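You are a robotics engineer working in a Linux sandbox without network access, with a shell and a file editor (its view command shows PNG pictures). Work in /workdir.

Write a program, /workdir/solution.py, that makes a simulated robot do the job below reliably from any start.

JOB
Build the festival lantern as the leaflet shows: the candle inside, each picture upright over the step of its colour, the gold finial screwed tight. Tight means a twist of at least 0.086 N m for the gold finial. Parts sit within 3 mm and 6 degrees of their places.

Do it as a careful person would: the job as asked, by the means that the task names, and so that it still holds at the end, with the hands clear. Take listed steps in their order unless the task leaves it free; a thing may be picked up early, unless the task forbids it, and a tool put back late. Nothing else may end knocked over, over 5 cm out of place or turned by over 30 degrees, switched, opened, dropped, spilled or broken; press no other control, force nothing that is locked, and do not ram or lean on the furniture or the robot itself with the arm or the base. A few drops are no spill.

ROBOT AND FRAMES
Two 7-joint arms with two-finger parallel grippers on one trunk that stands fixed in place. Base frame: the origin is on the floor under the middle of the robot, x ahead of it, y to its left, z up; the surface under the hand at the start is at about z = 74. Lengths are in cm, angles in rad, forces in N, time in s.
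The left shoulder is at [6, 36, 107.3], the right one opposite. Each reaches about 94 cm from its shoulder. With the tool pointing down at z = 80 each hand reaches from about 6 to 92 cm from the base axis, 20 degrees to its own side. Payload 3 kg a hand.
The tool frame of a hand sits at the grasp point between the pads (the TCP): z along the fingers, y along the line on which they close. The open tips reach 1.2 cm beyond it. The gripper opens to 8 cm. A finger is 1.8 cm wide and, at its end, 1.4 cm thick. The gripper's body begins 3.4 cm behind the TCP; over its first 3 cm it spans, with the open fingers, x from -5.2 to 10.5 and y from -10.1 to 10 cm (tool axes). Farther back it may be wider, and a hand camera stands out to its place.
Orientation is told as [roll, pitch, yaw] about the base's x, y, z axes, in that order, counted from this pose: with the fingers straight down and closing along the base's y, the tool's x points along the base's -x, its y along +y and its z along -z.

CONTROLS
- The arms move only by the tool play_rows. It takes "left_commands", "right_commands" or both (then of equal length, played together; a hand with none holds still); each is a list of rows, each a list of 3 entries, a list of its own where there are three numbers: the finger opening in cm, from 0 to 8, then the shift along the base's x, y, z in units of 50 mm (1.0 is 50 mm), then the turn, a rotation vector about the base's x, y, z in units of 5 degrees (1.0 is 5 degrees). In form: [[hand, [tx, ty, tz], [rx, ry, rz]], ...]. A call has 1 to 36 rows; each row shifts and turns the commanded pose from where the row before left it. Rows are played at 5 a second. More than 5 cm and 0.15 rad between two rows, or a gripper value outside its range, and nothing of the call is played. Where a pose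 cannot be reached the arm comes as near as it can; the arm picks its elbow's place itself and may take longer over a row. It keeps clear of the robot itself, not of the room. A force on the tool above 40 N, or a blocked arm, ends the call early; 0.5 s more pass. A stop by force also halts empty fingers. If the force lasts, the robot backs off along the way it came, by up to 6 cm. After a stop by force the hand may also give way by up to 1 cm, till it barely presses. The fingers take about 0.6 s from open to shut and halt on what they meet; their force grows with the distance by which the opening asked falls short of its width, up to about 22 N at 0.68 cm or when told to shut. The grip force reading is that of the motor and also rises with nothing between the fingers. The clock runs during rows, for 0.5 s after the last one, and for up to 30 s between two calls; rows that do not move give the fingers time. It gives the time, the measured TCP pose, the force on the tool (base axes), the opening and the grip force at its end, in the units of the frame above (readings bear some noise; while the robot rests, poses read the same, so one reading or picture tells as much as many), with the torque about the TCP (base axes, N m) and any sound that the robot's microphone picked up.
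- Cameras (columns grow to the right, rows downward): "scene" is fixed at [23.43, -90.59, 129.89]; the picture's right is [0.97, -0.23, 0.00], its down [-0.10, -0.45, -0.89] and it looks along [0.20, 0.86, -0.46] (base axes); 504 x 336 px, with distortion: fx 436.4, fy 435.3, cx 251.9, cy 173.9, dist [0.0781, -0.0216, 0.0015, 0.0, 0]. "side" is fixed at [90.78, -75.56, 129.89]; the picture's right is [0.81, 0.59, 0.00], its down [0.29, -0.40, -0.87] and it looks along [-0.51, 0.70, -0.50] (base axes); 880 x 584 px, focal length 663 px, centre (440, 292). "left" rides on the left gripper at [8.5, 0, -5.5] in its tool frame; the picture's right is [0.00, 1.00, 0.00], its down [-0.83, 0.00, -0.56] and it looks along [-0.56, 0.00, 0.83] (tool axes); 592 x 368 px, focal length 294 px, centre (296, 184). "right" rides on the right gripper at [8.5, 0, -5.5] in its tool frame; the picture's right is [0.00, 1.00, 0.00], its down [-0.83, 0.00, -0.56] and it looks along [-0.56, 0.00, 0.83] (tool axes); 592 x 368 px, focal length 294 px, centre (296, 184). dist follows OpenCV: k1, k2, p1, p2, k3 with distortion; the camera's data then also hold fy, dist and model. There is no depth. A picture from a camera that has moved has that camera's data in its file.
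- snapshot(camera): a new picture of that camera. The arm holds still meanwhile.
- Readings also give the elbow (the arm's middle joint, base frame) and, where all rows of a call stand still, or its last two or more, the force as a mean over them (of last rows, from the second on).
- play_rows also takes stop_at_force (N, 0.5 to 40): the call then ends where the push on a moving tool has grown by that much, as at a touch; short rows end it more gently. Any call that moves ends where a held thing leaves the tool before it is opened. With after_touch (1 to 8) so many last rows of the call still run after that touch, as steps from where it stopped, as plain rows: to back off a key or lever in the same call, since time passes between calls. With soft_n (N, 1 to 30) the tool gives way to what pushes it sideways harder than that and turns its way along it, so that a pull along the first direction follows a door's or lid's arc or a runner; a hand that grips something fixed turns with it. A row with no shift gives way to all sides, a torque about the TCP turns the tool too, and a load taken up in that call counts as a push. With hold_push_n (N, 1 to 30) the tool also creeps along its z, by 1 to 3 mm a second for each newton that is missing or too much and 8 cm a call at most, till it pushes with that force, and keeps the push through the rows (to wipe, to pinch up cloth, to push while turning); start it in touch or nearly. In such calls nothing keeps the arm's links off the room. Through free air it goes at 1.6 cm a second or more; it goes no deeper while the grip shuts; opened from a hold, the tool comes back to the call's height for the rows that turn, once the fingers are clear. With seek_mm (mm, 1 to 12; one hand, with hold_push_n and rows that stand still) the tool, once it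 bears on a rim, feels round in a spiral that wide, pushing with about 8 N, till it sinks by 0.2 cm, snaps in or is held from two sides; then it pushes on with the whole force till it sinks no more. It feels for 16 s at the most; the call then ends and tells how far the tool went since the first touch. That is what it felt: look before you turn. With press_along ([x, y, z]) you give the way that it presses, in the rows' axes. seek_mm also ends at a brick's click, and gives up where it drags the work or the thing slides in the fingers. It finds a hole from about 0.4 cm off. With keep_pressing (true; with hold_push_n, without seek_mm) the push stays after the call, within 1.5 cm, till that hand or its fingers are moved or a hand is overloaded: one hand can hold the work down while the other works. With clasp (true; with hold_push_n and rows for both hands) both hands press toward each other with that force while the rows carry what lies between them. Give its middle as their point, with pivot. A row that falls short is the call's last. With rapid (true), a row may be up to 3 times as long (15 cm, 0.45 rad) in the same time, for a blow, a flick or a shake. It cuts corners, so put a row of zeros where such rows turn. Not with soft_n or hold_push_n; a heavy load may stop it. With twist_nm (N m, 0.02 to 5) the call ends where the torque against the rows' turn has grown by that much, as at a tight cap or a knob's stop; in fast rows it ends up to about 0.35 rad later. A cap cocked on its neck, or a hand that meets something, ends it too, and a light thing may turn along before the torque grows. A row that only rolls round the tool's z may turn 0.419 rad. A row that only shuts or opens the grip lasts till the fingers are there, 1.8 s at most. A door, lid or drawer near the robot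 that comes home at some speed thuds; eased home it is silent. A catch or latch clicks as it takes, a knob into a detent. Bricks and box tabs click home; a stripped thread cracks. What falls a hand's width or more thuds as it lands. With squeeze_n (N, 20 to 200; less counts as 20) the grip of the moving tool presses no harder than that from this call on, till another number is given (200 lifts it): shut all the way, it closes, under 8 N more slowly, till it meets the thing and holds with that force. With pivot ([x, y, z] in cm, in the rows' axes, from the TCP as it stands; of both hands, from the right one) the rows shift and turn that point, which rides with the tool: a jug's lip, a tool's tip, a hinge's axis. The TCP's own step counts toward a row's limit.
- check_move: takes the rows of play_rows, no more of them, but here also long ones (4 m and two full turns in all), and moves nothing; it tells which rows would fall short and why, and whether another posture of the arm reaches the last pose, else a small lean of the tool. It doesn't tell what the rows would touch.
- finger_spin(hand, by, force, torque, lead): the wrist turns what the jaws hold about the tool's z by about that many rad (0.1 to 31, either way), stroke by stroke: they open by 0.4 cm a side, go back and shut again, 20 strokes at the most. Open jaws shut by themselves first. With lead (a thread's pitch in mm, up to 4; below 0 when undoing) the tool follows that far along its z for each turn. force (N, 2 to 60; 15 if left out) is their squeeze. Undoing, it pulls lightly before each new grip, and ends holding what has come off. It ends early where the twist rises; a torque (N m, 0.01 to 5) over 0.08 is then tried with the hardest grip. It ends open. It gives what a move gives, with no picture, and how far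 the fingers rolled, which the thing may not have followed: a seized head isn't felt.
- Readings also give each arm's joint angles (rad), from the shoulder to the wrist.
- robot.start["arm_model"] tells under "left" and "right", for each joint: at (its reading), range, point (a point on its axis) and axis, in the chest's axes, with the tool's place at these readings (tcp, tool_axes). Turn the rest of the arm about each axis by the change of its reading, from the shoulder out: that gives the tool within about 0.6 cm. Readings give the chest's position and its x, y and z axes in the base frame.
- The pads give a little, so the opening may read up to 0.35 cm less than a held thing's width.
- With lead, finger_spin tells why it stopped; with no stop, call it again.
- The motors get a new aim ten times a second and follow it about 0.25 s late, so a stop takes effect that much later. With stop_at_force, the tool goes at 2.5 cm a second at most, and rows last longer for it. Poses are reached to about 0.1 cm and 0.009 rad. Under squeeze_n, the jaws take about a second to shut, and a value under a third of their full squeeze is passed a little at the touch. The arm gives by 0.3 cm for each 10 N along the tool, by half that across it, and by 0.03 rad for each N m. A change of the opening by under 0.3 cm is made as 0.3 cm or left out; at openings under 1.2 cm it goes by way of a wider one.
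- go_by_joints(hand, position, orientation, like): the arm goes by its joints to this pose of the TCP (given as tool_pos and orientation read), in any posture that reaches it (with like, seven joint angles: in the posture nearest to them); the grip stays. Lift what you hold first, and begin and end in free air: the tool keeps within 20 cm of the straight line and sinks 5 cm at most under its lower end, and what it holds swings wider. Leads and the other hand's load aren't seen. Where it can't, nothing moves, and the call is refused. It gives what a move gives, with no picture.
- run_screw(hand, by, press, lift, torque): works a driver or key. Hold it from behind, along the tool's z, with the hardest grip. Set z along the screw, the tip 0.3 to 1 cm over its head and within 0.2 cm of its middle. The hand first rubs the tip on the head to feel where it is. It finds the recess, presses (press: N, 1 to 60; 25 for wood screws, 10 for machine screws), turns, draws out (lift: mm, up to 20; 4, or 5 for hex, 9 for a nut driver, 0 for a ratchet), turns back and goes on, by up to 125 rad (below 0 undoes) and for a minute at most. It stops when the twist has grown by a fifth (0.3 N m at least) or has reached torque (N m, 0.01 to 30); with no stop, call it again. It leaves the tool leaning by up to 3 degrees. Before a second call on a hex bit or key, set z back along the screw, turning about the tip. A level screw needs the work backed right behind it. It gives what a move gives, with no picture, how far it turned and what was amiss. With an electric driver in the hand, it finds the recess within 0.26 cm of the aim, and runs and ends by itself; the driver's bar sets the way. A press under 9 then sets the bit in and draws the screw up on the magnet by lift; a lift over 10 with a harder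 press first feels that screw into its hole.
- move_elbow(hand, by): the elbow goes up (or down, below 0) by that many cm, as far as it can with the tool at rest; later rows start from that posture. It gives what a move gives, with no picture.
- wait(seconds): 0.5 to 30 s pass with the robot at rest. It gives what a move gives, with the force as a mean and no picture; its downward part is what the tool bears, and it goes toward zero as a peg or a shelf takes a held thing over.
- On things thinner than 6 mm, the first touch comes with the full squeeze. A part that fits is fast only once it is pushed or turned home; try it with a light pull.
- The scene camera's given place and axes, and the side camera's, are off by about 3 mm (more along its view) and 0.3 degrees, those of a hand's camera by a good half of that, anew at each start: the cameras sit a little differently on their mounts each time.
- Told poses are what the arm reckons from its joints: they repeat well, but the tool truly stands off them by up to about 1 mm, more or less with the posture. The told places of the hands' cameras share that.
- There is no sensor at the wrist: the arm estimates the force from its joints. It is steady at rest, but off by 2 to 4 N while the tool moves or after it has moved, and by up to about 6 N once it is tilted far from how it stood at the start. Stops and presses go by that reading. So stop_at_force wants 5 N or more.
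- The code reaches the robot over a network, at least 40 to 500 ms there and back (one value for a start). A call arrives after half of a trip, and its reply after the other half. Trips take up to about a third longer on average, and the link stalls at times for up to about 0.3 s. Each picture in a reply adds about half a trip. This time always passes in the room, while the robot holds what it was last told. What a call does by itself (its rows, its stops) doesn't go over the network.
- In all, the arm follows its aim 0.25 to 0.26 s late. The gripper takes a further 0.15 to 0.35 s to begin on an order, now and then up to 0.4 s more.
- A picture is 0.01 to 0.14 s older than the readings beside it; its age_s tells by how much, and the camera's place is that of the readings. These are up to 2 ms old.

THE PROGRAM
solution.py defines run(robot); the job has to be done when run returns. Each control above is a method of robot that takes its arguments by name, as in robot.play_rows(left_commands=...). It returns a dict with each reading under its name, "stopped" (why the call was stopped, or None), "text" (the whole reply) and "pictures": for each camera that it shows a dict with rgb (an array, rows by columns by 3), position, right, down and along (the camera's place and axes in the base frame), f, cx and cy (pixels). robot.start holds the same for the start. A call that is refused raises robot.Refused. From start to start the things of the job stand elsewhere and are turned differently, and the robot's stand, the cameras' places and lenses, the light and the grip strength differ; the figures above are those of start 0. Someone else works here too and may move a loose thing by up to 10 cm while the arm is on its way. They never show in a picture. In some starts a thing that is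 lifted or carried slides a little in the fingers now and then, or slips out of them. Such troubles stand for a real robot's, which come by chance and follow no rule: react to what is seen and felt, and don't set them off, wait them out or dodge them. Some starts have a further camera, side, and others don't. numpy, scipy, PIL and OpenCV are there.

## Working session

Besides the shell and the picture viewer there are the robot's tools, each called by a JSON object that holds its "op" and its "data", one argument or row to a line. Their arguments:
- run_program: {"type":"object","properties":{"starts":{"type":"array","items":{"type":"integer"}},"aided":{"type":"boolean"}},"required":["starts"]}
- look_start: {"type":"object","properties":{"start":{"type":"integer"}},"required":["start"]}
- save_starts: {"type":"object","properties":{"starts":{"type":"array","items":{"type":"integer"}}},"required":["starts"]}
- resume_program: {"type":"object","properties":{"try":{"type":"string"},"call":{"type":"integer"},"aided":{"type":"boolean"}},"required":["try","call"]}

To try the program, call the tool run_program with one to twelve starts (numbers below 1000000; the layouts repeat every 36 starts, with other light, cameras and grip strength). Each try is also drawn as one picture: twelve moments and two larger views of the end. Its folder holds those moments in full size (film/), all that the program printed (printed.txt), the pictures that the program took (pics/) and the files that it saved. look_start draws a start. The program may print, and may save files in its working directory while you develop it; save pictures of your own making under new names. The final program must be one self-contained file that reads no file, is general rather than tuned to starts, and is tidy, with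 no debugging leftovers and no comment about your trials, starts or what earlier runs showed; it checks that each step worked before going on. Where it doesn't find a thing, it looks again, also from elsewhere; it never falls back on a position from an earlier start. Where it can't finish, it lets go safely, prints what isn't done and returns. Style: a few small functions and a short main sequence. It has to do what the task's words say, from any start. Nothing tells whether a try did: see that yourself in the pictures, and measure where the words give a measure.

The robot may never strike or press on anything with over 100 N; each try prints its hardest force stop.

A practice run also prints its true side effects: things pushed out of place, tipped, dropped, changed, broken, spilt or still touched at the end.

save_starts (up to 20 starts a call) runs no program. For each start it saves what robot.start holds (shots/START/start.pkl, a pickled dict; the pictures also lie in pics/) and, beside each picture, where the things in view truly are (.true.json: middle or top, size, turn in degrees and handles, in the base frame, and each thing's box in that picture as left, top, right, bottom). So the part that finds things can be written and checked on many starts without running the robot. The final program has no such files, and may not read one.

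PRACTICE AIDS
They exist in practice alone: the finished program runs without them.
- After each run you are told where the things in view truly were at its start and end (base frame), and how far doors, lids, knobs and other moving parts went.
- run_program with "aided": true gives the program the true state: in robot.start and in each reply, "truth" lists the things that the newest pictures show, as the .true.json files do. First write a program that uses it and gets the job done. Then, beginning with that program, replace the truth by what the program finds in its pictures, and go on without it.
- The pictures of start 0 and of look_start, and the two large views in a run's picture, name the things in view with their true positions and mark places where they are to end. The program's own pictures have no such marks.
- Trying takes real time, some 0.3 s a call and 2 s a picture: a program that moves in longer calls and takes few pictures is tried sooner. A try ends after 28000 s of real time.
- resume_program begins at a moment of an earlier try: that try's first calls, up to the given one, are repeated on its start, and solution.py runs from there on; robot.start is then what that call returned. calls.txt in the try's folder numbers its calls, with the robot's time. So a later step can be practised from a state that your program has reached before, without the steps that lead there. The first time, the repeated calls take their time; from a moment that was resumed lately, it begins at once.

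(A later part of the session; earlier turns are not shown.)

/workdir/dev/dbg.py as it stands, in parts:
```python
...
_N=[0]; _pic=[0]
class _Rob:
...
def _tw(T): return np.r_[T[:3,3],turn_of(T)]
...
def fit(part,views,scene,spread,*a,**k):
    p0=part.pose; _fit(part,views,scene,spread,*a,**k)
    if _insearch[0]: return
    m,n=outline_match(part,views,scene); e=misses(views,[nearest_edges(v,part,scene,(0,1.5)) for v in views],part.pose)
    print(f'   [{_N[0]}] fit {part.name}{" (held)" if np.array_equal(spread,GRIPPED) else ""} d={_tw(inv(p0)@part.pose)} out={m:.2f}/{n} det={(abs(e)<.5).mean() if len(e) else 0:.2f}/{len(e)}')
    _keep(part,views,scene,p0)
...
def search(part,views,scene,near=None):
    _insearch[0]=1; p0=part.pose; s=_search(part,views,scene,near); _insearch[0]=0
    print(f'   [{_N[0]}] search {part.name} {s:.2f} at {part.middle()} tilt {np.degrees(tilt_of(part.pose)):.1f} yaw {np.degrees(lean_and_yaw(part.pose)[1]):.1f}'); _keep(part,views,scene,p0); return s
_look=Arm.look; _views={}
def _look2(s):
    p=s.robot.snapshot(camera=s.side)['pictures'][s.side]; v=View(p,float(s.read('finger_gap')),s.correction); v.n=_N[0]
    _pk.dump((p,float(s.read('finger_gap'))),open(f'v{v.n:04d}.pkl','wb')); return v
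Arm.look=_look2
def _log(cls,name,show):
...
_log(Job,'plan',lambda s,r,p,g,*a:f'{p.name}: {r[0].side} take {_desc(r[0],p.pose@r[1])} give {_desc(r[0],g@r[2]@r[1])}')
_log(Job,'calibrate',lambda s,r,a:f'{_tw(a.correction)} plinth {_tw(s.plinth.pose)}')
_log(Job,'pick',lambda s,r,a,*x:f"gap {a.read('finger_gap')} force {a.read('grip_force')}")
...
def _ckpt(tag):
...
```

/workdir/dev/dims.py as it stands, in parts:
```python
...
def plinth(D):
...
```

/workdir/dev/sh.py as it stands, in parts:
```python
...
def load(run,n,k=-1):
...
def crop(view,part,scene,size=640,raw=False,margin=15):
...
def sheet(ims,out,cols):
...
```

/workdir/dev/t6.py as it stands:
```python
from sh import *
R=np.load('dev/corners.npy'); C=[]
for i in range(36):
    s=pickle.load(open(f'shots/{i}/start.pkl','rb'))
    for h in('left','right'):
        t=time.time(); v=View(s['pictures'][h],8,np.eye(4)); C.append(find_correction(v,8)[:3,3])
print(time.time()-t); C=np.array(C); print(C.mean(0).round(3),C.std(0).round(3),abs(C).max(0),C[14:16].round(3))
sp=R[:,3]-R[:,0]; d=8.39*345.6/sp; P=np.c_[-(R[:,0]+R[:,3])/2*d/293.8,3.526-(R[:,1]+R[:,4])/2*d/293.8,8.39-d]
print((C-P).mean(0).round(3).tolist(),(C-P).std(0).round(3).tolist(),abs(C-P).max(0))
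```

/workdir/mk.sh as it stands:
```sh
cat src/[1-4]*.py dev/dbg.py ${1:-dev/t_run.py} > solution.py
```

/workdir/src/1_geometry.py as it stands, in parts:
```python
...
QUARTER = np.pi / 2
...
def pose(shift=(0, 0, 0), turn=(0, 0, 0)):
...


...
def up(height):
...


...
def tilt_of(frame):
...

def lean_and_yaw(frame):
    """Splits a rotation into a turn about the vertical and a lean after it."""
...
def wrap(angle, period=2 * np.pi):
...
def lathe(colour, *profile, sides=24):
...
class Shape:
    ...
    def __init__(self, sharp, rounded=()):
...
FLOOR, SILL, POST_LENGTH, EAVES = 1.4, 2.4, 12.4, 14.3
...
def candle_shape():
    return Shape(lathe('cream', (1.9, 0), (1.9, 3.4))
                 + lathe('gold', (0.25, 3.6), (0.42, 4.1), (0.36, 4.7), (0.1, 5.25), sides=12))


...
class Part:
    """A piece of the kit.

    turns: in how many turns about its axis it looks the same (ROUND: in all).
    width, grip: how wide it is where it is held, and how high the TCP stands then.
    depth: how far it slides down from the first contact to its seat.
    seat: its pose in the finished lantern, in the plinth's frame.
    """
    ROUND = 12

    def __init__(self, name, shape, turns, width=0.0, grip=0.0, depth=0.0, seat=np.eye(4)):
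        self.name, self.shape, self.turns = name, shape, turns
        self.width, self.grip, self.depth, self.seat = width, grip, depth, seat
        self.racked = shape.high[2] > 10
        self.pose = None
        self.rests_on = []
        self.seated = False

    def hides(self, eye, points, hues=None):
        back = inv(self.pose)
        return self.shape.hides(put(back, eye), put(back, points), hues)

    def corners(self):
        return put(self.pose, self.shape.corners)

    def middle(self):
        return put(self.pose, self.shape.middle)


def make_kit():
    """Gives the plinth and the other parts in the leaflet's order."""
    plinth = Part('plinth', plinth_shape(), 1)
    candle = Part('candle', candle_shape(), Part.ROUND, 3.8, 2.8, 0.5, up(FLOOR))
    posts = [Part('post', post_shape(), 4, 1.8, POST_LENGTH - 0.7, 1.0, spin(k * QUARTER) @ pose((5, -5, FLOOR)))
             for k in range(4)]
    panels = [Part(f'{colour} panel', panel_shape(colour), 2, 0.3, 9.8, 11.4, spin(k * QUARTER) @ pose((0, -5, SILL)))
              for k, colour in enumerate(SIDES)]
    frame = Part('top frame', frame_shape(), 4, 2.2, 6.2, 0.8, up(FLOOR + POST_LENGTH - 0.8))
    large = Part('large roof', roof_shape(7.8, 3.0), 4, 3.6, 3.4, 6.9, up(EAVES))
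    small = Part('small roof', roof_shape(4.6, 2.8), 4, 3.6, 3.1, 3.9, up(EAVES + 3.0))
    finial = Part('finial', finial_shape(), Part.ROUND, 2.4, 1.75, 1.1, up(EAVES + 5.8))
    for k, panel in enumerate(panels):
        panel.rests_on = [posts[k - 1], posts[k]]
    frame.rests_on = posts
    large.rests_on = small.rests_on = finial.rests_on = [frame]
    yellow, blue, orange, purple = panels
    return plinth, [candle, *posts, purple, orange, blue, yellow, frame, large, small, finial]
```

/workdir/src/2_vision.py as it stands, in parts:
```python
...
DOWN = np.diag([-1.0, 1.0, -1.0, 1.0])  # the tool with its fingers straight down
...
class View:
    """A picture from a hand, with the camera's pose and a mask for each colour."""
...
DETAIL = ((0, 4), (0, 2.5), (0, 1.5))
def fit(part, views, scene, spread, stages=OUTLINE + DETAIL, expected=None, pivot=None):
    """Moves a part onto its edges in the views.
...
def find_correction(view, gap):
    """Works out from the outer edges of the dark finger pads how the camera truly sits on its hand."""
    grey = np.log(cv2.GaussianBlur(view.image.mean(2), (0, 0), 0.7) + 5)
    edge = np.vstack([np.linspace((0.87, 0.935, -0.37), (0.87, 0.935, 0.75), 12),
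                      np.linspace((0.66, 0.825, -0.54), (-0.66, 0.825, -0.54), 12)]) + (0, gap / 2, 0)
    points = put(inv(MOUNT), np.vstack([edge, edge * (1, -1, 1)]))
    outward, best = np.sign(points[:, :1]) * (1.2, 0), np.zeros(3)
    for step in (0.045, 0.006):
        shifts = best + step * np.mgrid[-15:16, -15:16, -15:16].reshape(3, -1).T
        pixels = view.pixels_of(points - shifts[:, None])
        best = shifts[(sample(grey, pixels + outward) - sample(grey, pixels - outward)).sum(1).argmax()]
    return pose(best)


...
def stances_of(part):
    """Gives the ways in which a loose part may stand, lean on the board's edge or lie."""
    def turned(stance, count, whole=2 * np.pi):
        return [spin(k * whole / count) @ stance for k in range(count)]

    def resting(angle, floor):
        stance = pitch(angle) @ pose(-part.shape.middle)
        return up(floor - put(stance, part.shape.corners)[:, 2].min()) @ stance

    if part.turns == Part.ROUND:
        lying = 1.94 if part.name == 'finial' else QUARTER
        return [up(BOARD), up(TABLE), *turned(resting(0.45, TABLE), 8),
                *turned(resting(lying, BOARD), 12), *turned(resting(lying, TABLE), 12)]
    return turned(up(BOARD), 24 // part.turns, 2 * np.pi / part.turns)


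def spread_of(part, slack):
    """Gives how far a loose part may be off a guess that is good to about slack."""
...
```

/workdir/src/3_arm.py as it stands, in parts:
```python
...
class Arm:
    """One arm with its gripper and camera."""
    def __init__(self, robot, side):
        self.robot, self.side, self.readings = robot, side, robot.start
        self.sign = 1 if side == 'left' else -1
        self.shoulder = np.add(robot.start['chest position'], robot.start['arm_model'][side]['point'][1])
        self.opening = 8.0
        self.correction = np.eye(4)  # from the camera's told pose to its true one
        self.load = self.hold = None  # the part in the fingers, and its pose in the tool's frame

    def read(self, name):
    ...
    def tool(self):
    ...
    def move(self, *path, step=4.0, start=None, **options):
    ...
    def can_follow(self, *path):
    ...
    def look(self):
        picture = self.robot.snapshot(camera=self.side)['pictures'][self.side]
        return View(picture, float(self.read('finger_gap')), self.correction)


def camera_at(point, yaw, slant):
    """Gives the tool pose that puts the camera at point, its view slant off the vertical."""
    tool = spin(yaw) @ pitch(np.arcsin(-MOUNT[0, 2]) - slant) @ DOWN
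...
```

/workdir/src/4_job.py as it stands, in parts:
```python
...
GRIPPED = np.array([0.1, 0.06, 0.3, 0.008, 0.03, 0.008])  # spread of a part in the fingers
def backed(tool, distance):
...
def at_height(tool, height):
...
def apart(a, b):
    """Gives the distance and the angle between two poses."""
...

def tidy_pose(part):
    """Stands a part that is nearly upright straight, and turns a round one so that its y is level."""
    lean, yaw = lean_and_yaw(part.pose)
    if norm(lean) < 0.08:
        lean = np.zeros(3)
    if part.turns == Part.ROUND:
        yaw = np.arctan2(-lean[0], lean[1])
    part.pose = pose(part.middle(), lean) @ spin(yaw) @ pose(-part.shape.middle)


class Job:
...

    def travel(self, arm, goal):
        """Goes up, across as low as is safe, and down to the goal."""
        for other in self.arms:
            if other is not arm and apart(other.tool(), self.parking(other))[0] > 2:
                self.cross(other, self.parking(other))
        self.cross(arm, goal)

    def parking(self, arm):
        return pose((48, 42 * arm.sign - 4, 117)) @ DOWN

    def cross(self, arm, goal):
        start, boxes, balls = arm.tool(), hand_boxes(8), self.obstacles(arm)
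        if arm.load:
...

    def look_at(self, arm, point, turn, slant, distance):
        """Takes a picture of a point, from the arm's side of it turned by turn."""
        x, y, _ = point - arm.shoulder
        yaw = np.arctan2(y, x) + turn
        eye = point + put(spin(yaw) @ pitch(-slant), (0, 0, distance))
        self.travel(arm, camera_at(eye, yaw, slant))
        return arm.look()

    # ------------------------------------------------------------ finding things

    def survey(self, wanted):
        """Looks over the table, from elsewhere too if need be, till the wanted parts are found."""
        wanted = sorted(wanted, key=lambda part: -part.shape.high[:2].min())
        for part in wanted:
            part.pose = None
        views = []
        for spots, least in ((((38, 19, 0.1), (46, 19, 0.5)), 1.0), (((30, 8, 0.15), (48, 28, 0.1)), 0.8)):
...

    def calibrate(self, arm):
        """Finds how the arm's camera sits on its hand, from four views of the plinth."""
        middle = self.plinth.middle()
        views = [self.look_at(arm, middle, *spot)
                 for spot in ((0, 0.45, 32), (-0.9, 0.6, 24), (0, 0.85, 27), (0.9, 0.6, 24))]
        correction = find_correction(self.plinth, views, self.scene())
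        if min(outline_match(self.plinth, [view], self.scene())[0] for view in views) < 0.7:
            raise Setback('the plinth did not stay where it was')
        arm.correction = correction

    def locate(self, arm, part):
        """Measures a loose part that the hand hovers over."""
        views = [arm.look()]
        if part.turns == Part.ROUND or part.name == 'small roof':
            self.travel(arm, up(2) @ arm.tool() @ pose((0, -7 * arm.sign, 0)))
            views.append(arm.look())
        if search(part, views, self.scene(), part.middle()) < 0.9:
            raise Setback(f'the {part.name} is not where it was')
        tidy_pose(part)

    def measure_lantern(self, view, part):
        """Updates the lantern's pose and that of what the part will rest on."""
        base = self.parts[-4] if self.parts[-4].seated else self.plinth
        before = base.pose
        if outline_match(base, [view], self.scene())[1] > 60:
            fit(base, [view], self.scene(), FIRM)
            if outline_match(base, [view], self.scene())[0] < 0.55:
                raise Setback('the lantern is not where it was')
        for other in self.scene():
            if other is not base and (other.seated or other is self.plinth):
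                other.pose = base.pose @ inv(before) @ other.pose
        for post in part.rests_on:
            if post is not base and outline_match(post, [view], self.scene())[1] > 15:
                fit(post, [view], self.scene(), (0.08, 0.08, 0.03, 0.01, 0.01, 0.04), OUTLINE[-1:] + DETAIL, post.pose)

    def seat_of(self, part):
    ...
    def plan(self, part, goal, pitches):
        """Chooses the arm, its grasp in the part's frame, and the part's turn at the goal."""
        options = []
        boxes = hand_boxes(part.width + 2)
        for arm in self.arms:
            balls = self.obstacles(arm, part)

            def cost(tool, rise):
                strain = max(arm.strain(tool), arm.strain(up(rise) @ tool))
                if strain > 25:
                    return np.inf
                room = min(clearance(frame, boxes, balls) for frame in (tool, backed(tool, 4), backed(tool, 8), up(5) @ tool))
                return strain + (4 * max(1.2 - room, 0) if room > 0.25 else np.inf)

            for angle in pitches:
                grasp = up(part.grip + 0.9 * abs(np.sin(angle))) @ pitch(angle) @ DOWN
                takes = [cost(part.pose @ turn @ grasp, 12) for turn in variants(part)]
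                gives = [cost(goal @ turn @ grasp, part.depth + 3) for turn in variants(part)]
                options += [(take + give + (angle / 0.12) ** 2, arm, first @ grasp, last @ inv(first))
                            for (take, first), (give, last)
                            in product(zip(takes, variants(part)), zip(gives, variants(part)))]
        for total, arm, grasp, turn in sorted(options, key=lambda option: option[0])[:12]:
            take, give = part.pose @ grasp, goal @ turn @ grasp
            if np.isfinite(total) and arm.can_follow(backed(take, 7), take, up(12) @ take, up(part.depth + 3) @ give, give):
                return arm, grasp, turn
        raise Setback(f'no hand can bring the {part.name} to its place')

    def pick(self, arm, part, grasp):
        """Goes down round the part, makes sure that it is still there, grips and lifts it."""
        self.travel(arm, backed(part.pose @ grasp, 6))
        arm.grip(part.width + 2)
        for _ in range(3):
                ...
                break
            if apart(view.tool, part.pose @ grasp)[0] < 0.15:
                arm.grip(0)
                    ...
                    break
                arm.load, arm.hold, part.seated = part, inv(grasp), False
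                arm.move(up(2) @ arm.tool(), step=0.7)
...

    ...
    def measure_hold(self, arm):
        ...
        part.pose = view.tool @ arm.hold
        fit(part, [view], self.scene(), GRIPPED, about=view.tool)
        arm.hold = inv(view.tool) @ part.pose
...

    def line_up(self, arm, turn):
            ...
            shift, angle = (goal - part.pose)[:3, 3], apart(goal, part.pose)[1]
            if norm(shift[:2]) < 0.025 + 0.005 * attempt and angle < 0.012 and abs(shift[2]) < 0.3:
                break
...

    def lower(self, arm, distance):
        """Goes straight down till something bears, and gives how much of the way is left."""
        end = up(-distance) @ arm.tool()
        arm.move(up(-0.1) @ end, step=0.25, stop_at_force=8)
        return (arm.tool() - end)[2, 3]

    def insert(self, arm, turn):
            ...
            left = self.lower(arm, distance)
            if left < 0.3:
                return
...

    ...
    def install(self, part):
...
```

View /workdir/dev/a.png

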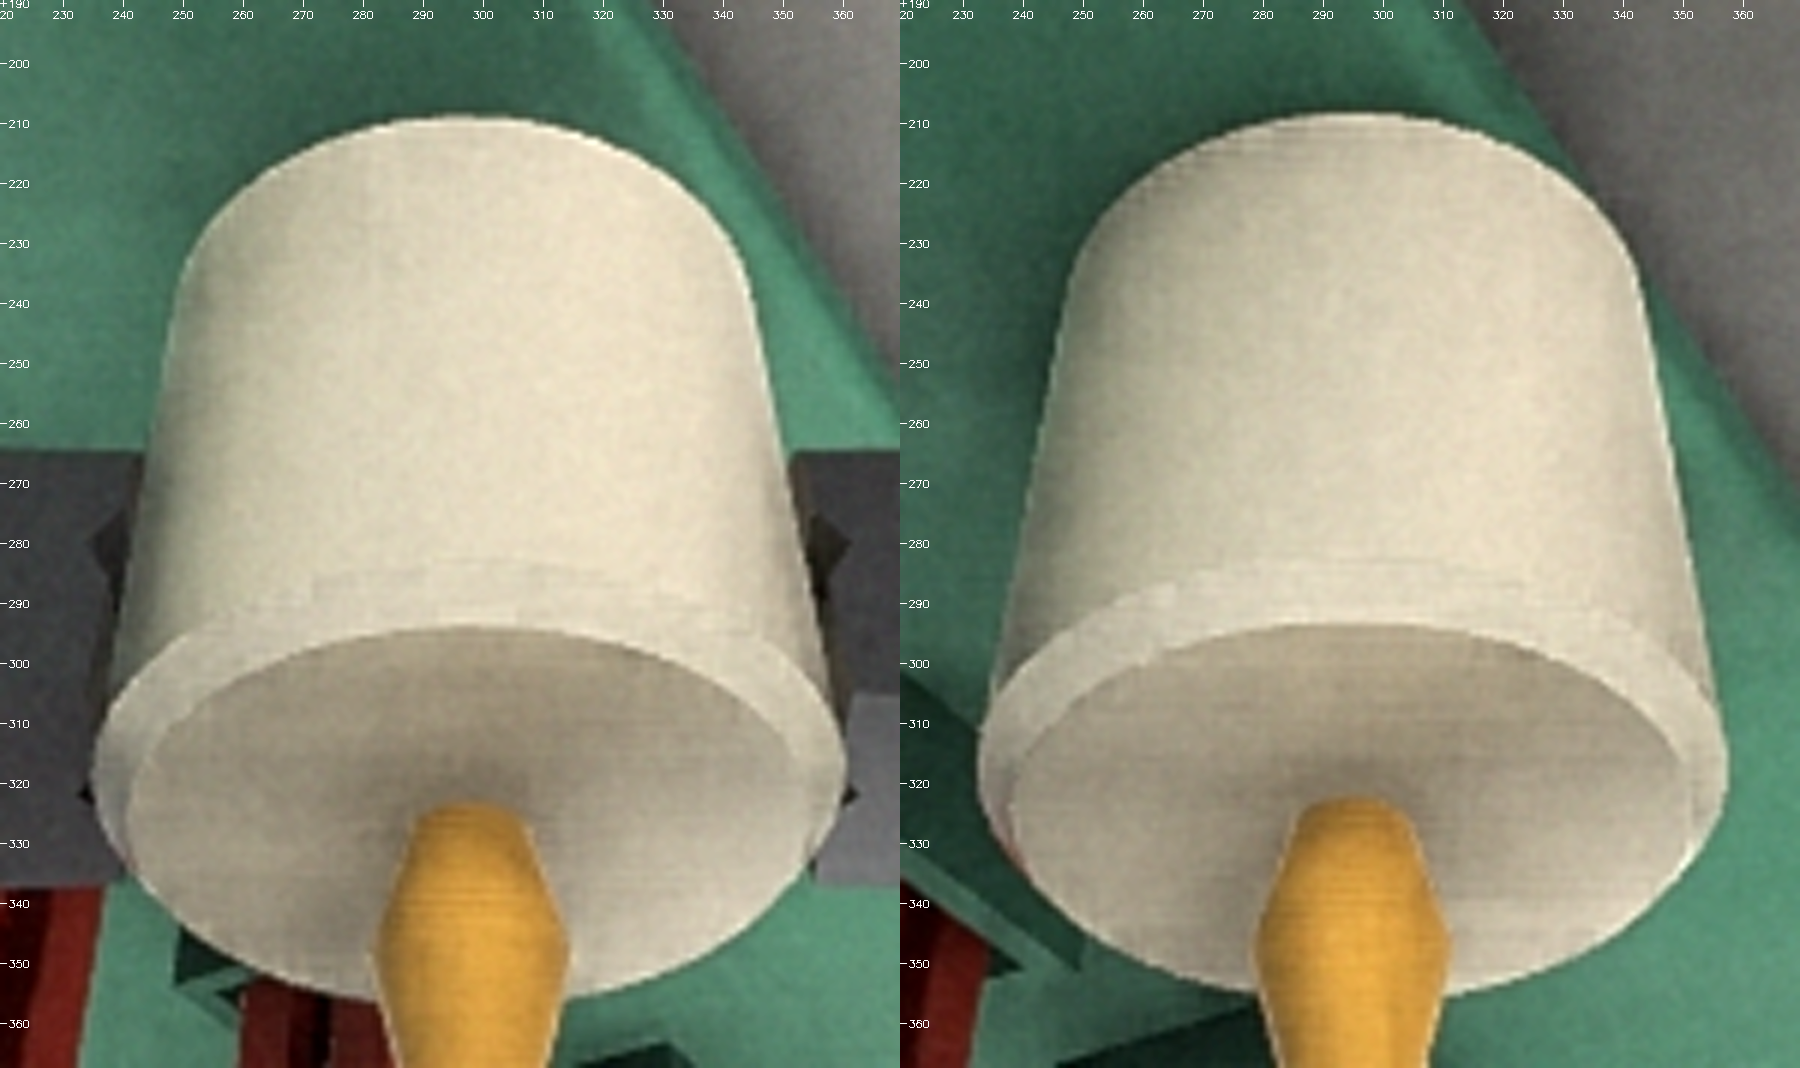

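View /workdir/dev/b.png

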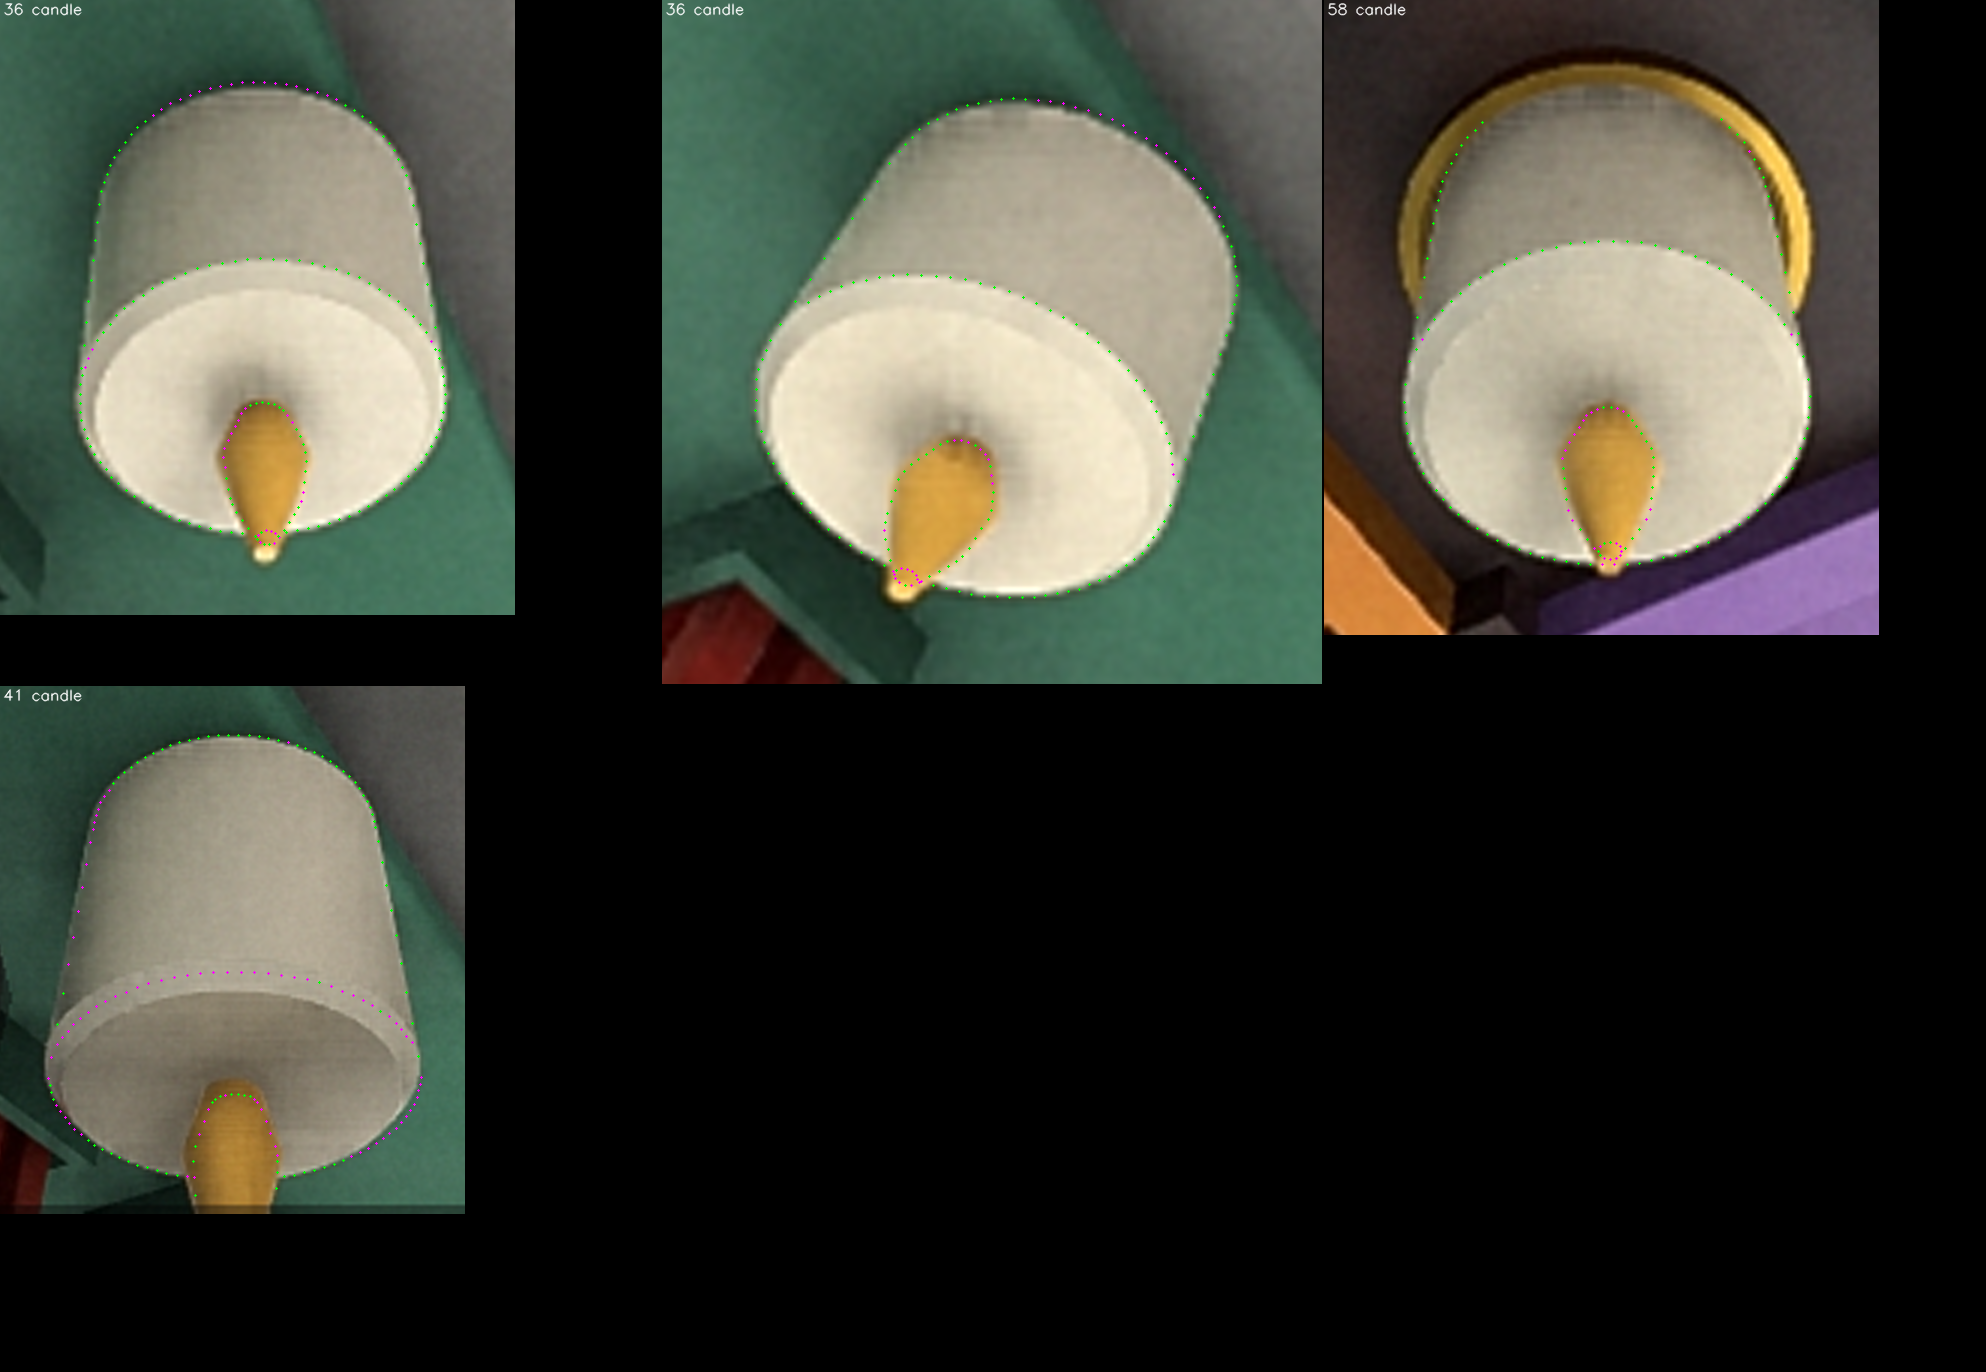

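```bash
cd /workdir && python - <<'EOF'
s=open('src/2_vision.py').read()
s=s.replace("np.linspace((0.87, 0.935, -0.37), (0.87, 0.935, 0.75), 12)","np.linspace((0.84, 0.935, -0.39), (0.84, 0.935, 0.73), 12)").replace("np.linspace((0.66, 0.825, -0.54), (-0.66, 0.825, -0.54), 12)","np.linspace((0.63, 0.825, -0.56), (-0.69, 0.825, -0.56), 12)")
open('src/2_vision.py','w').write(s)
s=open('src/1_geometry.py').read()
s=s.replace("""lathe('cream', (1.9, 0), (1.9, 3.4))
                 + lathe('gold', (0.25, 3.6), (0.42, 4.1), (0.36, 4.7), (0.1, 5.25), sides=12))""","""lathe('cream', (1.9, 0), (1.9, 3.3), (1.7, 3.5))
                 + lathe('gold', (0.25, 3.5), (0.45, 4.1), (0.1, 5.3), sides=12))""")
s=s.replace("""    depth: how far it slides down from the first contact to its seat.
""","""    depth, play: how far it slides down from the first contact to its seat, and how far off it may be.
""").replace("def __init__(self, name, shape, turns, width=0.0, grip=0.0, depth=0.0, seat=np.eye(4)):","def __init__(self, name, shape, turns, width=0.0, grip=0.0, depth=0.0, play=0.0, seat=np.eye(4)):")
s=s.replace("self.width, self.grip, self.depth, self.seat = width, grip, depth, seat","self.width, self.grip, self.depth, self.play, self.seat = width, grip, depth, play, seat")
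s=s.replace("3.8, 2.8, 0.5, up(FLOOR)","3.8, 2.8, 0.5, 0.06, up(FLOOR)").replace("POST_LENGTH - 0.7, 1.0, spin","POST_LENGTH - 0.7, 1.0, 0.04, spin").replace("9.8, 11.4, spin","9.8, 11.4, 0.03, spin").replace("6.2, 0.8, up","6.2, 0.8, 0.06, up").replace("3.4, 6.9, up","3.1, 6.9, 0.03, up").replace("3.1, 3.9, up","2.9, 3.9, 0.03, up").replace("1.75, 1.1, up","1.75, 1.1, 0.03, up")
open('src/1_geometry.py','w').write(s)

s=open('src/3_arm.py').read()
s=s.replace("""        self.load = self.hold = None  # the part in the fingers, and its pose in the tool's frame
""","""        self.load = None  # the part in the fingers
        self.grasp = self.hold = None  # the tool's pose in its frame as meant, and its pose in the tool's as seen
""")
s=s.replace("""        return View(picture, float(self.read('finger_gap')), self.correction)
""","""        return View(picture, float(self.read('finger_gap')), self.correction)

    def calibrate(self):
        self.correction = find_correction(self.look(), float(self.read('finger_gap')))
""")
open('src/3_arm.py','w').write(s)

s=open('src/4_job.py').read()
a=s.index("    def look_at("); b=s.index("    # ------------------------------------------------------------ finding")
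s=s[:a]+s[b:]
a=s.index("    def calibrate("); b=s.index("    def locate(")
s=s[:a]+s[b:]
s=s.replace('''    def travel(self, arm, goal):
        """Goes up, across as low as is safe, and down to the goal."""
        for other in self.arms:
            if other is not arm and apart(other.tool(), self.parking(other))[0] > 2:
                self.cross(other, self.parking(other))
        self.cross(arm, goal)

    def parking(self, arm):
        return pose((48, 42 * arm.sign - 4, 117)) @ DOWN

    def cross(self, arm, goal):
''','''    def park(self, but=None):
        """Takes the arms out of the way."""
        for arm in self.arms:
            spot = pose((48, 42 * arm.sign - 4, 117)) @ DOWN
            if arm is not but and apart(arm.tool(), spot)[0] > 2:
                self.cross(arm, spot)

    def travel(self, arm, goal):
        self.park(but=arm)
        self.cross(arm, goal)

    def cross(self, arm, goal):
        """Goes up, across as low as is safe, and down to the goal."""
''')
s=s.replace("OUTLINE[-1:] + DETAIL, post.pose)","OUTLINE[-1:] + DETAIL,\n                    self.plinth.pose @ post.seat, np.eye(4))")
s=s.replace('''            if np.isfinite(total) and arm.can_follow(backed(take, 7), take, up(12) @ take, up(part.depth + 3) @ give, give):
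                return arm, grasp, turn
''','''            if np.isfinite(total):
                self.park(but=arm)
                if arm.can_follow(backed(take, 7), take, up(12) @ take, up(part.depth + 3) @ give, give):
                    return arm, grasp, turn
''')
s=s.replace("            if apart(view.tool, part.pose @ grasp)[0] < 0.15:","            tidy_pose(part)\n            if apart(view.tool, part.pose @ grasp)[0] < 0.2:")
s=s.replace("arm.load, arm.hold, part.seated = part, inv(grasp), False","arm.load, arm.grasp, arm.hold, part.seated = part, grasp, inv(grasp), False")
s=s.replace("fit(part, [view], self.scene(), GRIPPED, about=view.tool)","fit(part, [view], self.scene(), GRIPPED, expected=view.tool @ inv(arm.grasp), pivot=arm.grasp)")
s=s.replace("norm(shift[:2]) < 0.025 + 0.005 * attempt","norm(shift[:2]) < part.play + 0.005 * attempt")
s=s.replace('''        end = up(-distance) @ arm.tool()
        arm.move(up(-0.1) @ end, step=0.25, stop_at_force=8)
''','''        end = up(-distance) @ arm.tool()
        arm.move(up(0.35 if arm.load.name == 'large roof' else -0.1) @ end, step=0.25, stop_at_force=8)
''').replace("            if left < 0.3:","            if left < (0.6 if part.name == 'large roof' else 0.3):")
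s=s.replace('''    if part.turns == Part.ROUND:
        yaw = np.arctan2(-lean[0], lean[1])
''','''    if part.turns == Part.ROUND and lean.any():
        yaw += wrap(np.arctan2(-lean[0], lean[1]) - yaw, 2 * np.pi / part.turns)
''').replace("turns a round one so that its y is level","turns a leaning round one so that a grasp is level")
open('src/4_job.py','w').write(s)

s=open('dev/dbg.py').read()
s=s.replace("_log(Job,'calibrate',lambda s,r,a:f'{_tw(a.correction)} plinth {_tw(s.plinth.pose)}')","_log(Arm,'calibrate',lambda a,r:f'{_tw(a.correction)}')")
s=s.replace("    p=s.robot.snapshot(camera=s.side)['pictures'][s.side]; v=View(p,float(s.read('finger_gap')),s.correction); v.n=_N[0]\n","    r=s.robot.snapshot(camera=s.side); p=r['pictures'][s.side]; v=View(p,float(s.read('finger_gap')),s.correction); v.n=_N[0]; p=dict(p,truth=r.get('truth')); _truth[0]=r.get('truth')\n")
s=s.replace("_look=Arm.look;","""_truth=[None]
def _true(part):
    th=_truth[0]
    if not th: return ''
    if isinstance(th,dict): th=th.get('things',[])
    key={'top frame':'frame'}.get(part.name,part.name).replace(' panel',' picture')
    c=[t for t in th if key in t['name'] and 'centre' in t]
    if not c: return ''
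    t=min(c,key=lambda t:norm(np.array(t['centre'])-part.middle()))
    return f" | err {(part.middle()-t['centre']).round(2)} yaw {np.degrees(wrap(lean_and_yaw(part.pose)[1]-np.radians(t['yaw']),QUARTER)):.1f} tilt {np.degrees(tilt_of(part.pose)):.1f}/{t['tilt']}"
_look=Arm.look;""")
s=s.replace("if len(e) else 0:.2f}/{len(e)}')","if len(e) else 0:.2f}/{len(e)}'+_true(part))").replace("yaw {np.degrees(lean_and_yaw(part.pose)[1]):.1f}'); _keep","yaw {np.degrees(lean_and_yaw(part.pose)[1]):.1f}'+_true(part)); _keep")
open('dev/dbg.py','w').write(s)
EOF
cat > dev/t_run.py <<'EOF'
def run(robot):
    job=Job(_Rob(robot))
    try:
        for a in job.arms: a.calibrate(); a.move(at_height(a.tool(),110))
        job.survey([job.plinth,*job.parts])
        _ckpt('surveyed')
        for p in job.parts[:-1]:
            job.install(p); _ckpt(p.name)
    except Setback as e: print('FAILED',e)
    finally: _pk.dump(_shots,open('shots.pkl','wb'))
EOF
sh mk.sh; python dev/t6.py; cat > dev/t4.py <<'EOF'
from sh import *
S._insearch[0]=1
run='runs/012_start7'; ims=[]
for n in (36,41,44,58):
    s,part,views,scene=load(run,n)
    fit(part,views,scene,spread_of(part,0.3)); print(part.middle(),np.degrees(tilt_of(part.pose)))
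    ims.append(crop(views[0],part,scene,600))
sheet(ims,'dev/a.png',4)
EOF
python dev/t4.py
```

```text
0.09237074851989746
[0.01 0.   0.01] [0.08 0.11 0.2 ] [0.17 0.25 0.58] [[ 0.05 -0.12 -0.06]
 [-0.07  0.01 -0.16]]
[0.0, 0.001, 0.009] [0.005, 0.007, 0.013] [0.01 0.02 0.05]
[30.28 15.11 77.96] 0.9756221779079446
[30.27 15.07 77.98] 0.38302799433895196
[30.29 15.14 79.93] 1.1453882109604612
[51.82  3.65 79.63] 2.04642497375658
```

View /workdir/dev/a.png

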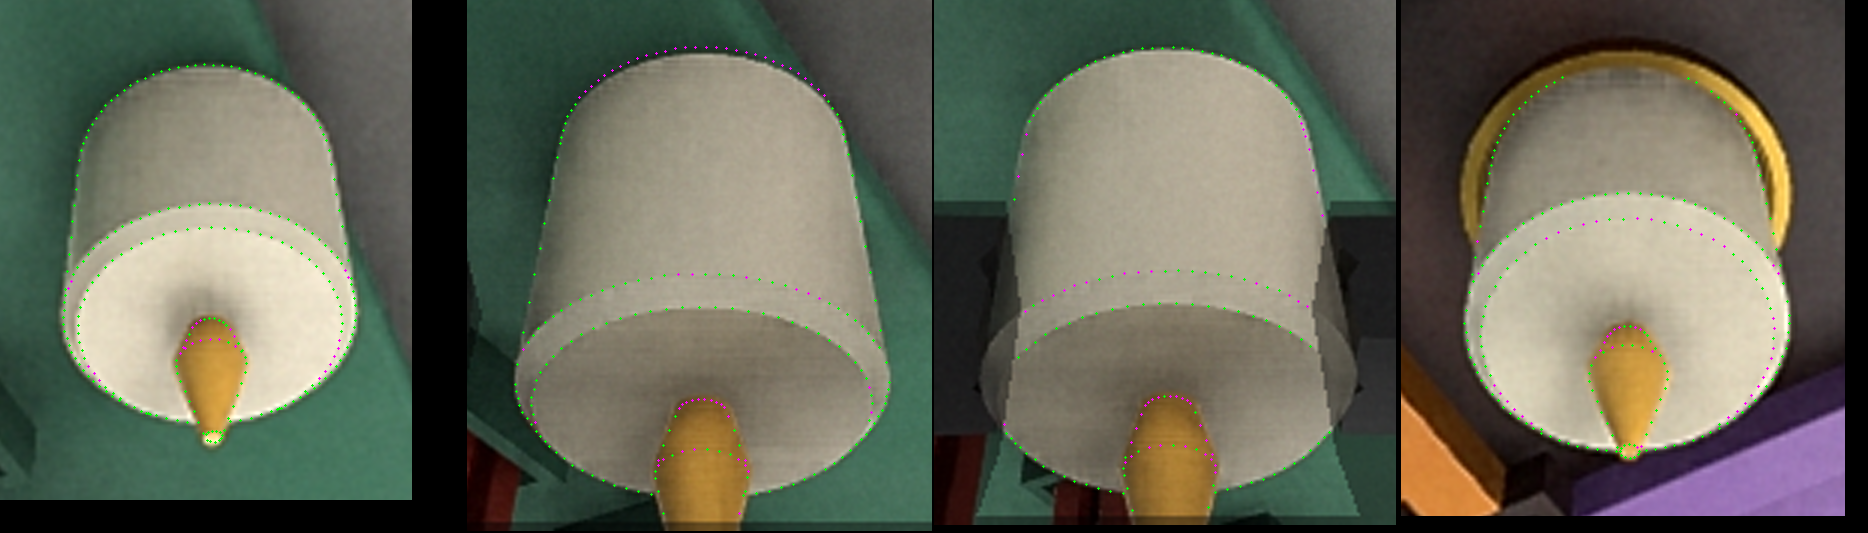

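```bash
cd /workdir && python - <<'EOF'
s=open('src/1_geometry.py').read()
s=s.replace("(1.9, 0), (1.9, 3.3), (1.7, 3.5))","(1.8, 0), (1.9, 0.1), (1.9, 3.4), (1.7, 3.6))").replace("(0.25, 3.5), (0.45, 4.1), (0.1, 5.3)","(0.25, 3.6), (0.45, 4.2), (0.12, 5.35)")
open('src/1_geometry.py','w').write(s)
EOF
sh mk.sh; python dev/t4.py
```

```text
[30.28 15.12 77.89] 0.9897825291589558
[30.27 15.06 77.91] 0.3130127402693478
[30.29 15.14 79.85] 1.1572130698633374
[51.82  3.65 79.56] 2.0414191343608157
```

{"op": "run_program", "data": {
  "starts": [7],
  "aided": true
}}

```text
start 7: the program ran to its end; ended at 89 s after 50 calls; force stops 0; side effects: none; picture: runs/013_start7/film.png
truly, at the start (base frame, cm): lantern plinth middle [51.9, 3.6, 76.4], turned -89.0 degrees; battery candle middle [30.3, 15.0, 77.8], turned 27.0 degrees; lantern post middle [36.3, 35.8, 81.4], turned -89.0 degrees; lantern post middle [36.4, 29.8, 81.4], turned -89.0 degrees; lantern post middle [36.5, 23.8, 81.4], turned -89.0 degrees; lantern post middle [36.7, 17.8, 81.4], turned -89.0 degrees; yellow picture panel middle [36.2, -12.7, 80.4], turned 1.0 degrees; blue picture panel middle [36.3, -18.3, 80.4], turned 1.0 degrees; orange picture panel middle [36.4, -23.9, 80.4], turned 1.0 degrees; purple picture panel middle [36.5, -29.5, 80.4], turned 1.0 degrees; top frame middle [54.1, 21.4, 79.3], turned -89.0 degrees; large roof middle [58.7, -20.0, 76.7], turned -76.0 degrees; small roof middle [48.5, 39.9, 76.6], turned -74.0 degrees; gold finial middle [30.9, 2.1, 76.8], turned -39.0 degrees; lantern leaflet middle [80.3, 30.3, 87.3], turned -99.0 degrees; green craft board middle [45.9, 3.5, 75.3], turned -89.0 degrees
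truly, at the end (base frame, cm): lantern plinth middle [51.9, 3.6, 76.4], turned -89.0 degrees; battery candle middle [51.9, 3.6, 79.4], turned -3.0 degrees; lantern post middle [36.3, 35.8, 81.4], turned -89.0 degrees; lantern post middle [36.4, 29.8, 81.4], turned -89.0 degrees; lantern post middle [36.5, 23.8, 81.4], turned -89.0 degrees; lantern post middle [36.6, 17.9, 81.4], turned -90.0 degrees; yellow picture panel middle [36.2, -12.7, 80.4], turned 1.0 degrees; blue picture panel middle [36.3, -18.3, 80.4], turned 1.0 degrees; orange picture panel middle [36.4, -23.9, 80.4], turned 1.0 degrees; purple picture panel middle [36.5, -29.5, 80.4], turned 1.0 degrees; top frame middle [54.1, 21.4, 79.3], turned -89.0 degrees; large roof middle [58.7, -20.0, 76.7], turned -76.0 degrees; small roof middle [48.5, 39.9, 76.6], turned -74.0 degrees; gold finial middle [30.9, 2.1, 76.8], turned -39.0 degrees; green craft board middle [45.9, 3.5, 75.3], turned -89.0 degrees; lantern leaflet middle [80.3, 30.3, 87.3], turned -99.0 degrees
0.9 give [51.8  3.7 79.5] lean 0 yaw 31 strain 0.2
   [20] search candle 1.69 at [30.3   15.127 77.883] tilt 0.8 yaw 0.5 | err [-0.    0.13  0.08] yaw -26.5 tilt 0.8/0
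[21] plan candle: right take [30.3 15.1 78. ] lean 0 yaw 61 strain 0.9 give [51.8  3.7 79.5] lean 0 yaw 31 strain 0.2
   [25] fit candle d=[-0.025 -0.051  0.016  0.002  0.001  0.003] out=0.93/130 det=0.69/215 | err [-0.02  0.07  0.1 ] yaw -26.3 tilt 0.1/0
[27] pick gap 3.74 force 21.9
   [28] fit candle (held) d=[ 0.051  0.044 -0.036  0.011 -0.01  -0.   ] out=0.94/103 det=0.67/161 | err [0.09 0.1  0.01] yaw -26.5 tilt 1.1/0
   [30] fit candle (held) d=[-0.01  -0.011  0.002 -0.002 -0.     0.001] out=0.94/103 det=0.72/161 | err [0.09 0.1  0.  ] yaw -25.9 tilt 0.6/1
   [30] fit plinth d=[ 0.041  0.088  0.013 -0.    -0.     0.001] out=0.84/248 det=0.92/610 | err [-0.    0.07  0.12] yaw 0.0 tilt 0.1/0
   [32] fit candle (held) d=[-0.002  0.006 -0.003  0.001  0.001 -0.   ] out=0.94/103 det=0.75/161 | err [0.09 0.06 0.05] yaw -26.0 tilt 0.4/1
   [32] fit plinth d=[-0.004 -0.003  0.003 -0.    -0.    -0.   ] out=0.82/240 det=0.91/613 | err [-0.    0.07  0.12] yaw 0.0 tilt 0.1/0
[32] line_up 1.0511000189230573 off [-0.002 -0.012  1.051  0.    -0.002  0.   ] f [ 0.8 -1.7  1.5]
[33] lower left 0.03 f [ 2.6 -1.9  5.2] tq [0.17 0.1  0.19]
   [36] fit plinth d=[-0.012  0.006 -0.017 -0.001  0.     0.   ] out=0.87/316 det=0.90/798 | err [0.   0.08 0.1 ] yaw 0.1 tilt 0.2/0
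   [36] fit candle d=[ 0.05  -0.083  0.14  -0.002 -0.005  0.013] out=0.95/124 det=0.82/240 | err [-0.06  0.04  0.12] yaw 4.8 tilt 0.4/1
[36] check_seated candle [ 0.05  -0.083  0.14  -0.002 -0.005  0.013]
=== checkpoint 36 candle
[38] plan post: left take [36.6 17.8 86.9] lean 0 yaw -88 strain 0.2 give [47.  -1.4 88.4] lean 0 yaw -89 strain 0.0
   [41] search post 1.45 at [36.657 17.815 81.275] tilt 0.2 yaw 90.8 | err [-0.04  0.01 -0.13] yaw -0.2 tilt 0.2/0
[42] plan post: left take [36.7 17.8 86.8] lean 0 yaw -89 strain 0.2 give [47.  -1.4 88.4] lean 0 yaw -89 strain 0.0
   [46] fit post d=[-0.109 -0.015 -0.011  0.002  0.001 -0.009] out=0.88/45 det=0.90/70 | err [-0.02 -0.09 -0.14] yaw -0.7 tilt 0.1/0
[48] pick gap 1.77 force 21.8
   [49] fit post (held) d=[-0.058  0.08  -0.043  0.007 -0.002  0.001] out=0.83/37 det=0.83/58 | err [ 0.01 -0.17 -0.2 ] yaw -0.1 tilt 1.0/1
   [50] STOP stopped in row 4 (left hand): the held thing left the tool; the commanded pose is now the  [[0.6, 0.5, -0.8], [3.4, -2.5, 0.7]]
FAILED the post left the fingers
```

```bash
cd /workdir && tail -8 runs/013_start7/calls.txt; ls runs/013_start7/film; grep -il "left the tool" runs/*/printed.txt; grep -i -B3 -A2 "left the tool" runs/00*/printed.txt runs/010*/printed.txt | cut -c1-330 | head -50
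```

```text
43 79.9 s play_rows
44 80.9 s play_rows
45 84.5 s play_rows
46 84.6 s snapshot
47 86.3 s play_rows
48 87.5 s play_rows
49 87.6 s snapshot
50 88.9 s play_rows
00_0s.png
01_6s.png
02_12s.png
03_36s.png
04_42s.png
05_48s.png
06_59s.png
07_65s.png
08_71s.png
09_78s.png
10_84s.png
11_89s.png
runs/008_start3/printed.txt
runs/009_start3/printed.txt
runs/010_start0/printed.txt
runs/013_start7/printed.txt
runs/008_start3/printed.txt-right move err [-0.05  0.02  0.01] [0.002 0.001 0.002] [] 96.1
runs/008_start3/printed.txt-right move err [0.   0.03 0.03] [ 0.003 -0.001  0.002] [] 99.1
runs/008_start3/printed.txt-grip 3.57 22.1 [0.1, 1.5, 0.3]
runs/008_start3/printed.txt:stopped stopped in row 7 (right hand): the held thing left the tool; the commanded pose is now the measured one
runs/008_start3/printed.txt-right move err [0.03 0.05 0.07] [-0.006  0.    -0.005] [] 103.1
runs/008_start3/printed.txt-weight [-0.6, 1.0, -0.5]
--
runs/008_start3/printed.txt-left move err [-0.05 -0.02 -0.01] [-0.002 -0.001  0.002] [] 141.3
runs/008_start3/printed.txt-left move err [0.07 0.04 0.07] [ 0.003  0.005 -0.   ] [] 144.3
runs/008_start3/printed.txt-grip 2.18 21.9 [-0.5, -2.8, 0.3]
runs/008_start3/printed.txt:stopped stopped in row 4 (left hand): the held thing left the tool; the commanded pose is now the measured one
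runs/008_start3/printed.txt-left move err [  0.03   0.08 -10.  ] [0. 0. 0.] [] 146.9
runs/008_start3/printed.txt-weight [1.9, -0.9, -0.3]
--
runs/009_start3/printed.txt-top 0.4 21.6 [61] [60] 2.18 [50.25, 11.83, 93.6]
runs/009_start3/printed.txt-top 0.4 21.8 [62] [61] 2.18 [50.28, 11.81, 93.55]
runs/009_start3/printed.txt-top 4 22.1 [58] [58] 2.18 [50.16, 11.78, 93.61]
runs/009_start3/printed.txt:stopped stopped in row 5 (left hand): the held thing left the tool; the commanded pose is now the measured one
runs/009_start3/printed.txt-top 1.5 22.1 [58] [35] 0.0 [50.26, 11.76, 87.75]
runs/009_start3/printed.txt-top 4 21.9 [59] [58] 2.18 [50.34, 11.79, 93.51]
--
runs/010_start0/printed.txt-top under (array([45.96, 10.03, 99.05]), array([[-1.28674659e-03,  9.99999009e-01,  5.71607883e-04],
runs/010_start0/printed.txt-       [ 3.38943531e-01,  9.73907647e-04, -9.40806215e-01],
runs/010_start0/printed.txt-       [-9.40805839e-01, -1.01683640e-03, -3.38944448e-01]]))
runs/010_start0/printed.txt:stopped stopped in row 16 (left hand): the held thing left the tool; the commanded pose is now the measured one
runs/010_start0/printed.txt-grip 5.0 0.1 [-0.6, -0.9, 0.8]
runs/010_start0/printed.txt-grip 7.99 0.1 [-0.9, 0.0, 0.5]
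```

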